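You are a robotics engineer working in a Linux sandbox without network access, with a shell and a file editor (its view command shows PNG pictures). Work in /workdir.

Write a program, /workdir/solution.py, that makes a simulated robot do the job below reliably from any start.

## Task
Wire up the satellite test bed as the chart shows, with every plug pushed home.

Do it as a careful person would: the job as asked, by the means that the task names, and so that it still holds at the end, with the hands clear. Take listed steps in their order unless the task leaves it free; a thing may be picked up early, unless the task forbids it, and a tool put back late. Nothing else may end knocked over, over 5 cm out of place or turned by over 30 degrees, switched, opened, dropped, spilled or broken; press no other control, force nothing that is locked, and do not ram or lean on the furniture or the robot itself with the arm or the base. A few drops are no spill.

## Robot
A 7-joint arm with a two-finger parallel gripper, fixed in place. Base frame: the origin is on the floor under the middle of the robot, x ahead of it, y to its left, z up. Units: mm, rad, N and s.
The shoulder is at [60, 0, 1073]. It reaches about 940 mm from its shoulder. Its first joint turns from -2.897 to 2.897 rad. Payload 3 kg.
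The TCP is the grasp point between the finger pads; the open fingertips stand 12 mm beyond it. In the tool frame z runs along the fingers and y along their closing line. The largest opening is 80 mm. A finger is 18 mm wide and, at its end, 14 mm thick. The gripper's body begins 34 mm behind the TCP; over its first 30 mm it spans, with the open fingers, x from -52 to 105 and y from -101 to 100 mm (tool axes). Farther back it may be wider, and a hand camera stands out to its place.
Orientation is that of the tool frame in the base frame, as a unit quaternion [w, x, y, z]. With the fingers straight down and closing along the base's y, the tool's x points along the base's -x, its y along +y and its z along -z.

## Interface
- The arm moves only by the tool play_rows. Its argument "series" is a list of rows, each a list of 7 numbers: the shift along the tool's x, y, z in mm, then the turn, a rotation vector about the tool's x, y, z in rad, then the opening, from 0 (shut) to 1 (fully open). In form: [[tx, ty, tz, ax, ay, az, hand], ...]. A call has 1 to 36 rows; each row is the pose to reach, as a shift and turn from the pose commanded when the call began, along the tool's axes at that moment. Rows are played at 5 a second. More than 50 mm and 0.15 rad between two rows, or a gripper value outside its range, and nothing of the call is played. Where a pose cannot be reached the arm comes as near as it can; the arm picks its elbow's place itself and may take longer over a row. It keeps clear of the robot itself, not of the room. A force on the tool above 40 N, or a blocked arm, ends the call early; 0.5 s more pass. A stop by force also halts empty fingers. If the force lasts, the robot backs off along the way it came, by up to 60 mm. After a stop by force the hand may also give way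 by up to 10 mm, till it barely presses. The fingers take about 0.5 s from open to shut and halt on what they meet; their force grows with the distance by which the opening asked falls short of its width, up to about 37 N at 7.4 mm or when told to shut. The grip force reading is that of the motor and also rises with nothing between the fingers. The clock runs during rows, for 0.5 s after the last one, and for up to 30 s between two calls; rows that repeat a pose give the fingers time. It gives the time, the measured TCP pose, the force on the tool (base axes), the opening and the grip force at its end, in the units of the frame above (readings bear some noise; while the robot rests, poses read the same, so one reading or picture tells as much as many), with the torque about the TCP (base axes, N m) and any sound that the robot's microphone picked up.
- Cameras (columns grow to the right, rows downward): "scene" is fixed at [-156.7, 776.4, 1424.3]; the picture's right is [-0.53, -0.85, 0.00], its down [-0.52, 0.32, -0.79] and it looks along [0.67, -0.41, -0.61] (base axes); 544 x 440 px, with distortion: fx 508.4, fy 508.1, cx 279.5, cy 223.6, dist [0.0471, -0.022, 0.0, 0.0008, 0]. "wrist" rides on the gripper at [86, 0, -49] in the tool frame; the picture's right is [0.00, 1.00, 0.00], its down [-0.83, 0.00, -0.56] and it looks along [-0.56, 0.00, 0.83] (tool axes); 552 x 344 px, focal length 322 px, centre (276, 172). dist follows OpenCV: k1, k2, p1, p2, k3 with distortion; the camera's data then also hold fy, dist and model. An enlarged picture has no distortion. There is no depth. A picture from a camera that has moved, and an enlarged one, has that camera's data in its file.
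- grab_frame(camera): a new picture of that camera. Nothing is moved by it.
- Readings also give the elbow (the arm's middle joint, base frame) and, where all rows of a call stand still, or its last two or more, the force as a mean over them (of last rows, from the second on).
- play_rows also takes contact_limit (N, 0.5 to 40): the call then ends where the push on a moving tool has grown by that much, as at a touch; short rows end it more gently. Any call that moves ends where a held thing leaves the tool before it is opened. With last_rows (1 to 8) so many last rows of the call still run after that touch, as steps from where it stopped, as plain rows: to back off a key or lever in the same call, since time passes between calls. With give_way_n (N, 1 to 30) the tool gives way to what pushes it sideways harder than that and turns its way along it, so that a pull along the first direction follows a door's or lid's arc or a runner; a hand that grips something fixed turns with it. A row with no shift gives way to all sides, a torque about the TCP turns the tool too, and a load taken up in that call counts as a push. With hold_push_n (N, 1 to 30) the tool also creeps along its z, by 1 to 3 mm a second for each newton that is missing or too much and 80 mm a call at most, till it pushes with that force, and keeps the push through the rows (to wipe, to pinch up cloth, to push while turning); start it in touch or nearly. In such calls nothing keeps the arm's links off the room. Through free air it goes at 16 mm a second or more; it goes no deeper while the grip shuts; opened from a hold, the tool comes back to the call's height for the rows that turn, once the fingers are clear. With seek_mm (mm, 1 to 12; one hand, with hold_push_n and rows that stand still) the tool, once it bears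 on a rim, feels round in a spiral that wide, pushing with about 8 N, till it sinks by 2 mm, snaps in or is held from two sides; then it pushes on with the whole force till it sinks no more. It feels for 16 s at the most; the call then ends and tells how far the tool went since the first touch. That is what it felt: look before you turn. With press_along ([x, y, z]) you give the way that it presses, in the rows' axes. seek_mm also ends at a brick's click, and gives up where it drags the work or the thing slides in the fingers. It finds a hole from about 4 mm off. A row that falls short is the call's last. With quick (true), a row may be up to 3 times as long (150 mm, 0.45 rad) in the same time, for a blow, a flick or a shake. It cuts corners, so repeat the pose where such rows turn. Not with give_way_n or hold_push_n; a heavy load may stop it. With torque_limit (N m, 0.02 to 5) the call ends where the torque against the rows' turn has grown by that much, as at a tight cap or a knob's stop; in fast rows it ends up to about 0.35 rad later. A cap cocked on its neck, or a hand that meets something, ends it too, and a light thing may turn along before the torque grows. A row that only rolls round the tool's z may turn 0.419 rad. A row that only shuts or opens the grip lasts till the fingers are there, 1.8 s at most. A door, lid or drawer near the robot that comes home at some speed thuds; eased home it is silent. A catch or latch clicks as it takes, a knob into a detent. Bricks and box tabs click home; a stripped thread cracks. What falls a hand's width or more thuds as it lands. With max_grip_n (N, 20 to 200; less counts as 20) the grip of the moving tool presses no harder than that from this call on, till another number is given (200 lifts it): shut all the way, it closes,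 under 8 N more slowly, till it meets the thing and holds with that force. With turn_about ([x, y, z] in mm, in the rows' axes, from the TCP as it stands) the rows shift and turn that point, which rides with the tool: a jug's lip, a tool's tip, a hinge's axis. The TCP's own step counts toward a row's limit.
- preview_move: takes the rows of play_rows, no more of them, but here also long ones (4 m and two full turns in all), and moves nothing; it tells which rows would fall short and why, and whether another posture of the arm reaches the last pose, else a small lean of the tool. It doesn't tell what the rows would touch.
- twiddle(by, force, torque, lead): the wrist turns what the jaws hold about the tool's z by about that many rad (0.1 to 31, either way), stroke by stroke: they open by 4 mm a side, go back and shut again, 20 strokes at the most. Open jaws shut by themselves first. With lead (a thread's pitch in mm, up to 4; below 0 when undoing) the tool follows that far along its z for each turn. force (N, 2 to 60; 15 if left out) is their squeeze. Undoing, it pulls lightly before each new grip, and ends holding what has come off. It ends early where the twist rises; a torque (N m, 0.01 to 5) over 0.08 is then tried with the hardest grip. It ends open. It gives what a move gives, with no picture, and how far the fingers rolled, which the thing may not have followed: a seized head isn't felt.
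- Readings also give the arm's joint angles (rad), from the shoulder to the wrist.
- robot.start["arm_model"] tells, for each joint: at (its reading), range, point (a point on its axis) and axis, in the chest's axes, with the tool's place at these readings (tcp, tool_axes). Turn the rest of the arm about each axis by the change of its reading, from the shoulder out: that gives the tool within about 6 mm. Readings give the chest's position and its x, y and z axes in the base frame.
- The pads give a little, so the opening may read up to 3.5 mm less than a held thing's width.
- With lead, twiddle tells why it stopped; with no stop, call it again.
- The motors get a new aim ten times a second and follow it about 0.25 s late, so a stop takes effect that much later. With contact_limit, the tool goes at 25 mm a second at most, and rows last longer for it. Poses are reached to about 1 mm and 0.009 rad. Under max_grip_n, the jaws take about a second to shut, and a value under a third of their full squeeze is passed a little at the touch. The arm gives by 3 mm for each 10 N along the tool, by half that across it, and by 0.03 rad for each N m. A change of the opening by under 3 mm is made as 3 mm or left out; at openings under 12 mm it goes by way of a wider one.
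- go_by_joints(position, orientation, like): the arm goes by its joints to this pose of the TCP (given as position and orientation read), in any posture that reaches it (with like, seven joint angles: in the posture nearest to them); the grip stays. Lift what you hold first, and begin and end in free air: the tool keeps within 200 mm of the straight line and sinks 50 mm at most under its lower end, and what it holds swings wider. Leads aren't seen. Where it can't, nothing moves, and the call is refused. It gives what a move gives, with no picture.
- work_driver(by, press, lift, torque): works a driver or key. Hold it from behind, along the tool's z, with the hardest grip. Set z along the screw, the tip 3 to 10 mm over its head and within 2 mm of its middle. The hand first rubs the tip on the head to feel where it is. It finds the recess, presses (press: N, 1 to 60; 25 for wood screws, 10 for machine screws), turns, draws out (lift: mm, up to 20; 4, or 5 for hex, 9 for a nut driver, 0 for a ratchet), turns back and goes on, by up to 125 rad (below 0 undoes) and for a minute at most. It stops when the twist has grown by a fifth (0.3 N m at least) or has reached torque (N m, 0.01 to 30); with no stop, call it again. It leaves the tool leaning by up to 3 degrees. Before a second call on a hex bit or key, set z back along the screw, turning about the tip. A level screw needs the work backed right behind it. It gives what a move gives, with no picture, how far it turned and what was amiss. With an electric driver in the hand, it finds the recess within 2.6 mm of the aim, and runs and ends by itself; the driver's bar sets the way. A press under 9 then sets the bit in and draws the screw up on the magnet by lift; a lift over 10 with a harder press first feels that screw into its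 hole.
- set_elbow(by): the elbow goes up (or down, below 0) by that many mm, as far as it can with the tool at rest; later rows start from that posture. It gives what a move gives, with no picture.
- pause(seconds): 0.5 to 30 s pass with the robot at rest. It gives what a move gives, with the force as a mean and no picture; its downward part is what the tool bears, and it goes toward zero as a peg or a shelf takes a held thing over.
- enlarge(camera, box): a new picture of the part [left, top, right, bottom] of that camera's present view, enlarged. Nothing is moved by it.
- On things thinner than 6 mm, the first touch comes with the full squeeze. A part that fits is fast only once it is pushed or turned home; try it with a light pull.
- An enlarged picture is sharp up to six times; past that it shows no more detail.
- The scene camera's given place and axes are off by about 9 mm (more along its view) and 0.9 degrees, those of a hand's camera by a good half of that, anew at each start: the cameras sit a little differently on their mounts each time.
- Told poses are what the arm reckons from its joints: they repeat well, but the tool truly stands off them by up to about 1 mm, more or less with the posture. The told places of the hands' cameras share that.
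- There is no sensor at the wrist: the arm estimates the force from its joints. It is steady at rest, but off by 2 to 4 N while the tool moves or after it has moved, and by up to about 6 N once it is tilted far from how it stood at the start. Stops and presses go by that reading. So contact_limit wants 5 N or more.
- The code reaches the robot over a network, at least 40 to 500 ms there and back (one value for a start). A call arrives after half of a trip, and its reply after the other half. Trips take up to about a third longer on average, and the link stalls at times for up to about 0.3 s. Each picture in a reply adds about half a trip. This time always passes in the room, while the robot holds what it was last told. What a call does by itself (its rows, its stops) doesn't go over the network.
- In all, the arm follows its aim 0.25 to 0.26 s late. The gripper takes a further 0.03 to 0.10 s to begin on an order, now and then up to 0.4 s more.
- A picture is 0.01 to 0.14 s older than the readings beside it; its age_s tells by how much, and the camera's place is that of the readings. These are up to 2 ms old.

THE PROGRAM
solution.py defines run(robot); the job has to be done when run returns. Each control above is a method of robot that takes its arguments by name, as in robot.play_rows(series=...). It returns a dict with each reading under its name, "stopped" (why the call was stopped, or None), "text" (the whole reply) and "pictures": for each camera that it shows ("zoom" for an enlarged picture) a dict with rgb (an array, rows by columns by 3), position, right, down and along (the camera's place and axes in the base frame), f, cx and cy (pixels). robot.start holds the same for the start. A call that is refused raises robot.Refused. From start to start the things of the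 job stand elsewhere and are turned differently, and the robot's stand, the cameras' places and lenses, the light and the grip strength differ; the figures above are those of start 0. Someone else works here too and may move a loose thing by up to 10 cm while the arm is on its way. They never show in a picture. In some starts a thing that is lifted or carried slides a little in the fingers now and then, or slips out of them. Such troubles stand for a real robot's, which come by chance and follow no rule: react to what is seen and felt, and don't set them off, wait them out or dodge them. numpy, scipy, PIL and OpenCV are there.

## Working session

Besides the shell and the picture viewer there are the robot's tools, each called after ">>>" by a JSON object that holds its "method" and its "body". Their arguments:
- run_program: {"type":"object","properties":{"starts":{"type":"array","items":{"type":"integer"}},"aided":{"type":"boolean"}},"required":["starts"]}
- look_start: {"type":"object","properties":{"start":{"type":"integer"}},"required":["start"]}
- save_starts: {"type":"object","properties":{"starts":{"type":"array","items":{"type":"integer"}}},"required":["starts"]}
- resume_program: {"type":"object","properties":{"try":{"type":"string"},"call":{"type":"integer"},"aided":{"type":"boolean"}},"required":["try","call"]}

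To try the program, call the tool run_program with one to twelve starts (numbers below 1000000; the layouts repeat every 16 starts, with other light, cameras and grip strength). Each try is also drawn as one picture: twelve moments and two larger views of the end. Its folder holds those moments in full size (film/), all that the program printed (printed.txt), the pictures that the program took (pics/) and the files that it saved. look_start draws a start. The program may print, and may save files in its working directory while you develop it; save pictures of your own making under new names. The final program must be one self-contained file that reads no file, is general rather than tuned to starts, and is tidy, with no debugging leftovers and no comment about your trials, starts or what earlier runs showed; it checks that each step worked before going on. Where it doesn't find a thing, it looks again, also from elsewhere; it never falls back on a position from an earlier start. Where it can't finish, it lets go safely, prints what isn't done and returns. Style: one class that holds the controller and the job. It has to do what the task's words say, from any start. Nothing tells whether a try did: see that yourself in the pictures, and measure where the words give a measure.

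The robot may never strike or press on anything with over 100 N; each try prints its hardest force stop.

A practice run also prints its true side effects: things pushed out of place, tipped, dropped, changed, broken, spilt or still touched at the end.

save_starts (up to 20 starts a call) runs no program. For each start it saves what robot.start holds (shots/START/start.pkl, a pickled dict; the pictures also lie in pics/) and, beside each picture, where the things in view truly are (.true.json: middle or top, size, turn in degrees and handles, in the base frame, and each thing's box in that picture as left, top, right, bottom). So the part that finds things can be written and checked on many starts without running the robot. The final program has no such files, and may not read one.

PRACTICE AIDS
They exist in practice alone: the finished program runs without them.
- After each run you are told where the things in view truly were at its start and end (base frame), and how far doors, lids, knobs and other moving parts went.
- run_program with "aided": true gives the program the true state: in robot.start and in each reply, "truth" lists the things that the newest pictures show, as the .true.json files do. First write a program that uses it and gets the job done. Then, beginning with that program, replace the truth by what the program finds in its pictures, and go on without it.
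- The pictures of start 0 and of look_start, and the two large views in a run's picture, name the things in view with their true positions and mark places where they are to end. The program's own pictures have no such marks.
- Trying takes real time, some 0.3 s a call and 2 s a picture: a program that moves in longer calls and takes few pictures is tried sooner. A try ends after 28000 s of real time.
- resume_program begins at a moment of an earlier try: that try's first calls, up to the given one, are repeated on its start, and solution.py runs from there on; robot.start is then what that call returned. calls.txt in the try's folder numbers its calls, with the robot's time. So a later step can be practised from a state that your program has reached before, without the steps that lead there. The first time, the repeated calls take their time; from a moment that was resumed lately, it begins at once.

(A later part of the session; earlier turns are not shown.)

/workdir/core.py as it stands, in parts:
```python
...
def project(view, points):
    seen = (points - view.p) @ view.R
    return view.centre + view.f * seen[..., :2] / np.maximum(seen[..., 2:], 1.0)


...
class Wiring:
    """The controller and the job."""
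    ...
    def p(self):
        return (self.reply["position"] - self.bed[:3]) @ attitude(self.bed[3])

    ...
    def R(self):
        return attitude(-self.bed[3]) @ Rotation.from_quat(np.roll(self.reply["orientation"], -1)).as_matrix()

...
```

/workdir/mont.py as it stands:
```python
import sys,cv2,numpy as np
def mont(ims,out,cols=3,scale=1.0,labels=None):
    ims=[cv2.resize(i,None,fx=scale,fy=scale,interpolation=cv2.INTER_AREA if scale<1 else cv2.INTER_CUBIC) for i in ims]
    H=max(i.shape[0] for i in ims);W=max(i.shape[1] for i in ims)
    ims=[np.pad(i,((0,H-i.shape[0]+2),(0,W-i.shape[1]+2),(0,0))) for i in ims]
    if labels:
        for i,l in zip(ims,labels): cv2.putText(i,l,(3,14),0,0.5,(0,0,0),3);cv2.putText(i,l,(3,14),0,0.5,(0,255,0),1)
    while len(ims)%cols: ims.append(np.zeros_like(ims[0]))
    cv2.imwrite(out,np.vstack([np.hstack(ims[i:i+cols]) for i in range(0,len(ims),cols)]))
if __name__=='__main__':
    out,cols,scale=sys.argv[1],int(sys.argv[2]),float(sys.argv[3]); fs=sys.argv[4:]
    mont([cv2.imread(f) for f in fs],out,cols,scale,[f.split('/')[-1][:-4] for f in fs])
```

```bash
cd /workdir; cut -c1-220 runs/009_start3/dbg.txt | head -150
```

```text
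   18 bed [765.1 -95.6 740.3   0. ] [-5.   1.   2.8 -2.7  2.7 -0.4] [ 97.4 101.8 100.8]
   24 links [(3, 4), (5, 8), (6, 10), (2, 7), (9, 11), (0, 1)]
   24 == cycle 1 call 24 real 16
   28 views 1 doubt [2, 3, 2, 3, 5, 2] minscore 1.34
   28  connect r(-168,-212,7.0|-23,0.0,0.0) -> 10
   41  inspect r(-168,-214,7.0|-22,0.0,0.0) 0
   41  grip ('cost 0.1', '', 'floor=1.2 opening=22 tilt=0.1') 0.5s
   50   boot [-13.5, -0.1, 4.88] gap 12.6 34.1
   60   boot [-13.23, -0.08, 3.76] gap 12.6 34.3
   60   ! FAILED holds_well gap 12.6
   62   ! FAILED insert gap 12.6
   72   ! put_down [ -99.3 -286.8  104.8]
   72 == cycle 2 call 54 real 64
   76 views 1 doubt [2, 3, 2, 3, 6, 2] minscore 1.35
   76  connect r(-80,-284,7.0|-0,0.0,0.0) -> 10
   89  inspect r(-81,-286,7.2|1,0.0,0.0) 0
   89  grip ('cost 0.1', '', 'floor=1.2 opening=22 tilt=0.1') 0.0s
  100   boot [-13.72, -0.11, 4.83] gap 12.6 33.6
  106   boot [-13.7, -0.11, 4.55] gap 12.6 34.1
  112   push 7 - [-13.9  -0.4  -0.1] [-8.9 -1.5  0.3]
  116   push 18 SNAP [-8.9 -1.5  0.3] [ 0.5 -1.5  0.1]
  121   out 10 -1.44
  121 == cycle 3 call 88 real 113
  125 views 1 doubt [2, 2, 2, 3, 6, 2] minscore 1.36
  125  connect y(-52,146,7.0|30,0.0,0.0) -> 1
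  138  inspect y(-50,143,7.0|27,0.0,0.0) 0
  138  grip ('cost 0.3', '', 'floor=1.2 opening=22 tilt=0.35') 0.5s
  141   ! FAILED still_there gap 22.7
  141   ! FAILED take gap 22.7
  141 == cycle 4 call 102 real 129
  145 views 1 doubt [2, 3, 2, 6, 3, 2] minscore 1.37
  145  connect r(-34,-64,7.0|-0,0.0,0.0) -> 5
  157  inspect r(-34,-67,7.1|2,0.0,0.0) 0
  157  grip ('cost 0.0', '', 'floor=1.2 opening=22') 0.0s
  166   boot [-13.14, -0.08, 4.95] gap 12.6 34.4
  175   boot [-13.52, -0.1, 5.52] gap 12.6 33.8
  175   ! FAILED holds_well gap 12.6
  177   ! FAILED insert gap 12.6
  190   ! put_down [-97.1  -9.  103.5]
  190 == cycle 5 call 132 real 178
  193 views 1 doubt [2, 2, 2, 3, 6, 2] minscore 1.35
  193  connect r(-80,-6,7.0|-0,0.0,0.0) -> 5
  204  inspect r(-80,-7,7.4|3,0.0,0.0) 0
  204  grip ('cost 0.0', '', 'floor=1.2 opening=22') 0.0s
  214   boot [-13.79, -0.12, 4.62] gap 12.6 34.0
  220   boot [-13.39, -0.09, 4.82] gap 12.6 33.8
  226   push 7 - [-14.3  -0.   -0.4] [-8.2 -1.7 -0. ]
  229   push 18 SNAP [-8.2 -1.7 -0. ] [ 1.1 -1.6 -0.2]
  234   out 5 -1.44
  234 == cycle 6 call 163 real 221
  238 views 1 doubt [2, 2, 2, 3, 5, 2] minscore 1.37
  238  connect r(-128,-166,7.0|30,0.0,0.0) -> 6
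  249  inspect r(-129,-167,7.2|31,0.0,0.0) 18
  249  grip ('cost 0.4', '', 'along=6 floor=1.2 opening=22') 0.0s
  261   boot [-13.94, -0.15, 5.63] gap 13.0 34.3
  272   boot [-13.89, -0.14, 5.82] gap 13.0 33.9
  282   push 7 - [-14.   -0.2   0.3] [-7.1 -1.6 -0.8]
  286   push 18 SNAP [-7.1 -1.6 -0.8] [ 1.7 -1.7 -0.8]
  291   out 6 -1.43
  291 == cycle 7 call 201 real 289
  295 views 1 doubt [2, 3, 2, 2, 6, 2] minscore 1.19
  295  connect b(-152,-196,7.0|15,0.0,0.0) -> 9
  306  inspect b(-155,-198,7.3|18,0.0,0.0) 83
  306  grip ('cost 0.8', '', 'floor=1.2 opening=32 entry=12') 0.4s
  318   boot None gap 23.4 32.5
  331   ! put_down [-134.5 -186.3  103.9]
  331 == cycle 8 call 227 real 343
  334 views 1 doubt [2, 2, 2, 3, 6, 2] minscore 1.33
  334  connect b(-120,-184,7.0|-0,0.0,0.0) -> 9
  346  inspect b(-119,-187,7.2|1,0.0,0.0) 0
  346  grip ('cost 0.0', '', 'floor=1.2 opening=32') 0.0s
  355   boot [-13.77, -0.12, 4.82] gap 23.4 34.0
  362   boot [-13.38, -0.1, 4.67] gap 23.4 33.6
  368   push 7 - [-13.2  -0.1   0.4] [-8.2 -0.5  0.1]
  370   push 18 - [-8.2 -0.5  0.1] [-2.9 -1.7  0.1]
  373   push 30 SNAP [-2.9 -1.7  0.1] [ 0.8 -1.8  0.3]
  378   out 9 -1.28
  378 == cycle 9 call 259 real 404
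  382 views 1 doubt [2, 2, 2, 3, 6, 2] minscore 1.35
  382  connect b(-174,-334,7.0|-53,0.0,0.0) -> 11
  394  inspect b(-175,-336,7.1|-54,0.0,0.0) 0
  394  grip ('cost 0.2', '', 'floor=1.2 opening=32 tilt=0.2') 0.0s
  406   boot [-13.36, -0.08, 4.56] gap 23.4 33.9
  415   boot [-14.05, -0.12, 4.76] gap 23.4 34.1
  421   push 7 - [-13.1  -0.1  -0.4] [-6.8 -1.4  0.4]
  423   push 18 - [-6.8 -1.4  0.4] [-4.5 -1.8  0.5]
  426   push 30 SNAP [-4.5 -1.8  0.5] [-0.8 -1.7  0.5]
  431   out 11 -0.88
  431 == cycle 10 call 293 real 463
  435 views 1 doubt [2, 2, 2, 3, 5, 2] minscore 1.36
  435  connect r(-32,-122,7.0|-15,0.0,0.0) -> 8
  447  inspect r(-32,-123,7.6|-14,0.0,0.0) 0
  447  grip ('cost 0.3', '', 'floor=1.2 opening=22 tilt=0.28') 0.0s
  455   boot [-14.71, -0.15, 4.14] gap 12.6 33.7
  462   boot [-14.95, -0.17, 4.25] gap 12.6 33.8
  468   push 7 - [-13.6  -0.4  -0.4] [-5.8 -2.   0.5]
  471   push 18 SNAP [-5.8 -2.   0.5] [ 0.6 -2.   0.5]
  477   out 8 -1.07
  477 == cycle 11 call 324 real 521
  481 views 1 doubt [3, 2, 2, 3, 5, 2] minscore 1.34
  481  connect b(-132,40,7.0|-15,0.0,0.0) -> 7
  493  inspect b(-131,36,7.1|-18,0.0,0.0) 87
  493  grip ('cost 1.3', '', 'floor=1.2 opening=32 entry=-46') 0.0s
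  510   ! FAILED take gap 32.4
  510 == cycle 12 call 346 real 563
  513 views 1 doubt [3, 2, 2, 3, 7, 2] minscore 1.41
  513  connect y(-34,140,7.0|37,0.0,0.0) -> 1
  524  inspect y(-33,138,7.2|38,0.0,0.0) 0
  524  grip ('cost 0.6', '', 'floor=1.2 opening=22 tilt=0.1') 0.0s
  527   ! FAILED still_there gap 22.3
  527   ! FAILED take gap 22.3
  527 == cycle 13 call 360 real 576
  531 views 1 doubt [2, 2, 2, 4, 6, 2] minscore 1.40
  531  connect r(-152,292,7.0|-15,0.0,0.0) -> 4
  543  inspect r(-150,289,7.1|-16,0.0,0.0) 0
  543  grip ('cost 0.0', '', 'floor=1.2 opening=22') 0.0s
  552   boot [-13.43, -0.09, 5.04] gap 13.0 34.0
  566   boot [-13.37, -0.1, 4.92] gap 13.0 34.4
  574   push 7 - [-14.1  -0.4  -0. ] [-5.3 -1.5  0.2]
  576   push 18 - [-5.3 -1.5  0.2] [-2.3 -1.7  0.3]
  579   push 30 SNAP [-2.3 -1.7  0.3] [ 2.1 -1.5 -0.5]
  585   out 4 -1.39
  585 == cycle 14 call 394 real 639
  588 views 1 doubt [2, 3, 2, 4, 7, 3] minscore 1.36
  588  connect y(-76,200,7.0|30,0.0,0.0) -> 0
  600  inspect y(-75,198,7.2|34,0.0,0.0) 0
  600  grip ('cost 0.0', '', 'floor=1.2 opening=22') 0.0s
  603   ! FAILED still_there gap 22.7
  603   ! FAILED take gap 22.7
  603 == cycle 15 call 408 real 654
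  607 views 1 doubt [2, 3, 2, 4, 7, 3] minscore 1.36
  607  connect y(-34,140,7.0|37,0.0,0.0) -> 1
  618  inspect y(-33,137,7.5|38,0.0,0.0) 0
  618  grip ('cost 1.9', '', 'floor=1.2 opening=22 entry=-46 tilt=0.1') 0.1s
  630   boot [-14.4, -0.16, 4.49] gap 12.6 34.2
  640   boot [-14.51, -0.16, 4.34] gap 12.6 34.2
  646   push 7 - [-17.6   0.1  -0.4] [-11.4   0.2  -0.8]
  649   push 18 - [-11.4   0.2  -0.8] [-1.6 -1.7  0.1]
  653   push 30 SNAP [-1.6 -1.7  0.1] [ 2.5 -1.5 -0.3]
  658   out 1 -1.31
  658 == cycle 16 call 442 real 723
  662 views 1 doubt [2, 3, 2, 4, 4, 3] minscore 1.40
  662  connect b(-104,30,7.0|-15,0.0,0.0) -> 7
  674  inspect b(-103,27,6.9|-20,0.9,-2.2) 65
  674  grip ('cost 1.2', '', 'floor=1.2 opening=32 entry=-34') 0.0s
  686   boot [-13.44, -0.1, 4.64] gap 23.4 34.1
  699   boot [-13.83, -0.12, 5.05] gap 23.4 34.7
  708   push 7 - [-12.7  -0.2  -0. ] [-8.1  0.3 -0.4]
  710   push 18 - [-8.1  0.3 -0.4] [-5.4 -1.6 -0.5]
  713   push 30 - [-5.4 -1.6 -0.5] [-5.4 -1.6 -0.5]
```

```bash
cd /workdir && r=runs/009_start3; cut -c1-250 $r/dbg.txt | tail -n +151 | grep -v -e views -e '== cycle'; python mont.py v/a.png 3 0.55 $r/04_over.png $r/07_over.png $r/11_over.png $r/16_over.png $r/19_over.png $(ls $r/*_over.png | tail -1)
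```

```text
  713   boot [-13.86, -0.13, 5.08] gap 23.4 33.9
  718   out 7 5.09
  727   push 32 SNAP [ -38.9 -108.6   39.1]
  730   ! press_home [ -41.6 -106.9  118.7]
  731   out 7 -0.80
  735  connect r(-126,332,7.0|75,0.0,0.0) -> 3
  747  inspect r(-125,329,7.0|73,0.0,0.0) 0
  747  grip ('cost 0.0', '', 'floor=1.2 opening=22') 0.0s
  757   boot [-14.11, -0.14, 4.89] gap 13.0 34.0
  769   boot [-14.62, -0.17, 5.19] gap 13.0 33.7
  777   push 7 - [-13.3  -0.3   0.1] [-4.6 -1.4 -0.2]
  779   push 18 - [-4.6 -1.4 -0.2] [-2.4 -1.6 -0.2]
  782   push 30 SNAP [-2.4 -1.6 -0.2] [ 2.2 -1.6 -0.8]
  788   out 3 -1.14
  791  connect y(-56,244,7.0|-23,0.0,0.0) -> 0
  803  inspect y(-54,240,7.2|-26,0.0,0.0) 216
  803  grip ('cost 5.4', 'MAKESHIFT', 'along=-3 floor=1.2 opening=48.6 entry=-34 tilt=0.35') 0.8s
  807   ! FAILED still_there gap 48.6
  807   ! FAILED take gap 48.6
  811  connect y(-56,244,7.0|-23,0.0,0.0) -> 0
  823  inspect y(-54,240,7.0|-26,0.0,0.0) 237
  823  grip ('cost 6.6', 'MAKESHIFT', 'along=-8 floor=1.2 opening=22 entry=-46 tilt=0.35') 1.6s
  844   ! FAILED take gap 22.0
  847  connect y(-32,238,7.0|-8,0.0,0.0) -> 0
  859  inspect y(-31,236,7.1|-7,0.0,0.0) 192
  859  grip ('cost 6.6', 'MAKESHIFT', 'along=-8 floor=1.2 opening=58 entry=-22') 1.3s
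  874   ! move to [-39.7 238.7  45. ] at [-40.9 239.   21.7] {'step': 5, 'guard': 10} stopped in row 4: the force on the tool changed by as much as was asked; the commanded pose now lies on the ro heard None F [-3.0, 1.7, -2.0] gap 12.2
  874   ! FAILED carry gap 12.2
  879   ! move to [-56.4 238.8 102.1] at [-50.4 238.4  52.3] {'step': 25} stopped in row 3: the force on the tool passed its limit at 66 N (the readings are from after the stop); the c heard None F [-6.2, -0.2, 5.1] gap 22.3
  879   ! put_down [-50.4 238.4  52.3]
  883  connect y(-36,264,7.0|-135,0.0,0.0) -> 0
  894  inspect y(-30,258,6.4|15,0.0,0.0) 166
  894  grip ('cost 6.2', 'MAKESHIFT', 'along=-3 floor=1.2 opening=55.7 entry=-46 tilt=0.35') 0.9s
  921   ! put_down [-112.4  251.2  105. ]
  925  connect y(-80,260,7.0|30,0.0,0.0) -> 0
  936  inspect y(-78,257,7.1|26,0.0,0.0) 130
  936  grip ('cost 0.2', '', 'floor=1.2 opening=22 tilt=0.2') 0.0s
  938   ! FAILED still_there gap 22.0
  938   ! FAILED take gap 22.0
  942  connect b(-106,92,7.0|45,0.0,0.0) -> 2
  953  inspect b(-107,89,7.4|46,0.0,-1.7) 68
  953  grip ('cost 1.0', '', 'along=3 floor=1.2 opening=32 entry=22') 0.0s
  966   boot [-13.37, -0.1, 4.43] gap 23.4 34.5
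  976   boot [-13.15, -0.08, 4.39] gap 23.4 34.3
  984   push 7 - [-12.8   0.3   0.3] [-7.6  0.6  0.4]
  985   push 18 - [-7.6  0.6  0.4] [-7.6  0.4  0.2]
  987   push 30 - [-7.6  0.4  0.2] [-7.4  0.7 -1. ]
  987   boot [-13.58, -0.12, 4.66] gap 23.4 34.2
  989   boot [-13.31, -0.09, 4.33] gap 23.4 34.1
  994   push 7 - [-12.4   0.4   0.9] [-7.7  0.   0.5]
  995   push 18 - [-7.7  0.   0.5] [-7.6 -0.2  0.2]
  999   push 30 SNAP [-7.6 -0.2  0.2] [ 1.4 -1.3  0.2]
 1004   out 2 -1.50
 1007  connect y(-78,264,7.0|30,0.0,0.0) -> 0
 1019  inspect y(-76,261,7.1|31,0.0,0.0) 182
 1019  grip ('cost 1.4', '', 'floor=1.2 opening=22 entry=-46') 0.0s
 1022   ! FAILED still_there gap 22.3
 1022   ! FAILED take gap 22.3
 1026  connect y(-78,264,7.0|30,0.0,0.0) -> 0
 1038  inspect y(-76,261,7.2|31,0.0,0.0) 176
 1038  grip ('cost 2.7', '', 'along=3 floor=1.2 opening=19 tilt=0.1') 0.1s
 1042   ! FAILED still_there gap 18.4
 1042   ! FAILED take gap 18.4
 1046  connect y(-78,264,7.0|30,0.0,0.0) -> 0
 1058  inspect y(-77,261,7.0|31,0.0,0.0) 196
 1058  grip ('cost 3.2', '', 'along=6 floor=1.2 opening=22 entry=-34') 0.1s
 1061   ! FAILED still_there gap 22.3
 1061   ! FAILED take gap 22.3
 1065  connect y(-78,264,7.0|30,0.0,0.0) -> 0
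 1076  inspect y(-76,260,7.2|31,0.0,0.0) 185
 1076  grip ('cost 4.0', '', 'along=-3 floor=1.2 opening=22 entry=-46 tilt=0.35') 0.2s
 1088   boot [-17.47, -0.29, 4.64] gap 13.0 34.2
 1096   boot [-17.15, -0.27, 4.72] gap 13.0 34.1
 1109   push 7 - [-18.5  -0.1   0.2] [-6.1 -1.5  0. ]
 1111   push 18 - [-6.1 -1.5  0. ] [-1.7 -1.4 -0.1]
 1114   push 30 SNAP [-1.7 -1.4 -0.1] [ 2.4 -1.4 -0.3]
 1120   out 0 -1.14
 1132   out 0 -1.41
 1134   out 1 -0.86
 1135   out 2 -1.59
 1137   out 3 -1.13
 1139   out 4 -0.98
 1140   out 5 -1.26
 1142   out 6 -0.35
 1144   out 7 -1.18
 1146   out 8 -1.19
 1147   out 9 -1.15
 1149   out 10 -0.89
 1151   out 11 -0.93
 1153 END cycles 28 real 1299 [[3, 4], [5, 8], [6, 10], [2, 7], [9, 11], [0, 1]]
```

View /workdir/v/a.png

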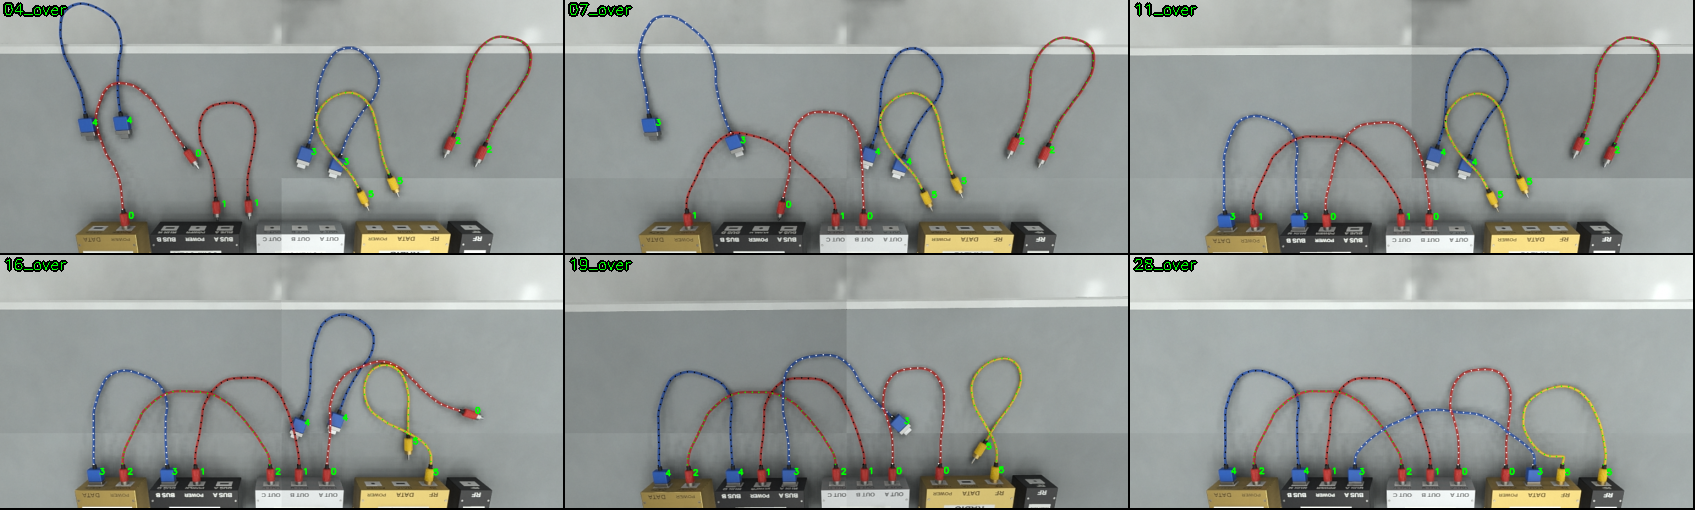

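```bash
cd /workdir && r=runs/009_start3; python mont.py v/a.png 1 0.85 $r/18_insp.png $r/20_insp.png $r/21_insp.png $r/24_insp.png; python mont.py v/b.png 3 0.6 $r/01_hand* $r/07_hand* $r/04_hand* $(ls $r/27_hand*|head -1); grep -n '87[0-9]\.. s' $r/calls.txt | tr '\n' ';'; ls $r/pics | tail -2
```

```text
578:578 870.0 s play_rows;579:579 871.9 s play_rows;580:580 873.5 s play_rows;581:581 874.4 s play_rows;582:582 876.5 s play_rows;583:583 878.0 s play_rows;584:584 879.1 s play_rows;835_zoom.json
835_zoom.png
```

View /workdir/v/a.png

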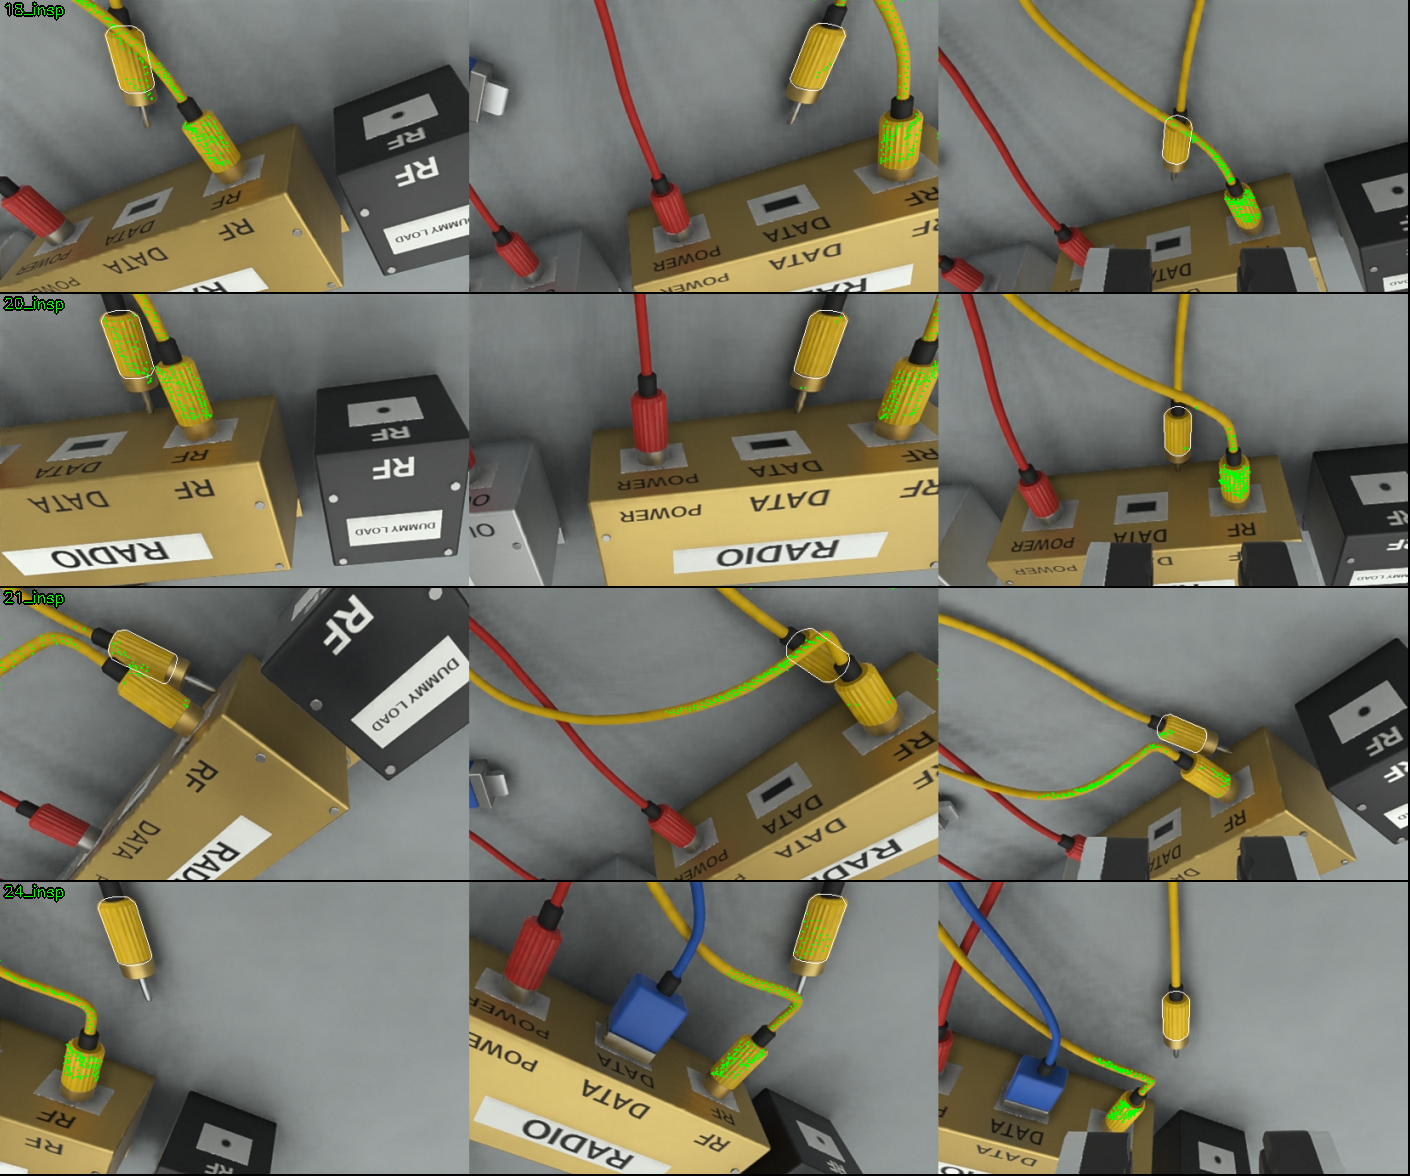

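View /workdir/v/b.png

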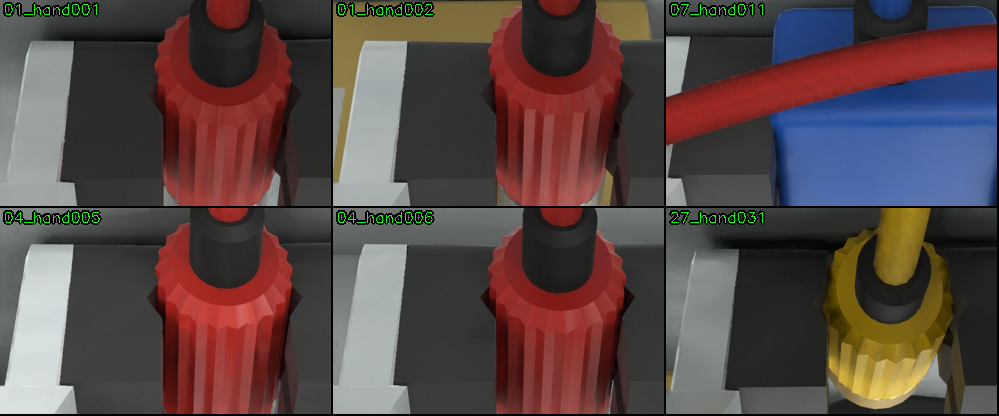

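```bash
cd /workdir && cat > t5.py <<'EOF'
from core import *
import pickle
np.set_printoptions(precision=2,suppress=True,linewidth=200,legacy='1.25')
for s in range(16):
    w=Wiring(Record(start=pickle.load(open(f'shots/{s}/start.pkl','rb')))); L=w.lens
    print(s,L.p.round(),'pitch %.2f'%np.arctan2(-L.R[0,2],L.R[2,2]),L.R[1],L.f,L.size,project(L,np.array([12,0,2.5])).round(),project(L,np.array([6,0,-4])).round())
EOF
python t5.py
```

```text
0 [ 85.  -0. -49.] pitch 0.60 [1. 0. 0.] 322.2 [552 344] [276. 294.] [276. 331.]
1 [ 85.   0. -49.] pitch 0.60 [ 1. -0.  0.] 322.2 [552 344] [275. 294.] [275. 331.]
2 [ 85.   0. -49.] pitch 0.60 [ 1.  0. -0.] 322.2 [552 344] [274. 294.] [274. 331.]
3 [ 85.   0. -49.] pitch 0.60 [ 1. -0.  0.] 322.2 [552 344] [274. 292.] [274. 329.]
4 [ 85.  -0. -49.] pitch 0.60 [1. 0. 0.] 322.2 [552 344] [275. 295.] [275. 332.]
5 [ 86.   0. -49.] pitch 0.60 [1. 0. 0.] 322.2 [552 344] [273. 294.] [273. 331.]
6 [ 85.   0. -49.] pitch 0.60 [ 1. -0. -0.] 322.2 [552 344] [275. 293.] [275. 330.]
7 [ 85.   0. -49.] pitch 0.60 [1. 0. 0.] 322.2 [552 344] [274. 294.] [274. 331.]
8 [ 85.   0. -49.] pitch 0.60 [ 1.  0. -0.] 322.2 [552 344] [275. 295.] [275. 332.]
9 [ 85.   0. -49.] pitch 0.60 [ 1. -0. -0.] 322.2 [552 344] [275. 293.] [275. 330.]
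10 [ 85.   0. -49.] pitch 0.60 [ 1. -0. -0.] 322.2 [552 344] [275. 294.] [275. 331.]
11 [ 85.   0. -49.] pitch 0.60 [1. 0. 0.] 322.2 [552 344] [275. 293.] [275. 330.]
12 [ 85.   0. -49.] pitch 0.60 [ 1. -0. -0.] 322.2 [552 344] [275. 294.] [275. 331.]
13 [ 86.   0. -49.] pitch 0.60 [ 1. -0.  0.] 322.2 [552 344] [275. 294.] [275. 331.]
14 [ 85.  -0. -49.] pitch 0.60 [ 1. -0.  0.] 322.2 [552 344] [276. 294.] [276. 331.]
15 [ 85.   0. -48.] pitch 0.60 [ 1. -0. -0.] 322.2 [552 344] [275. 295.] [275. 332.]
```

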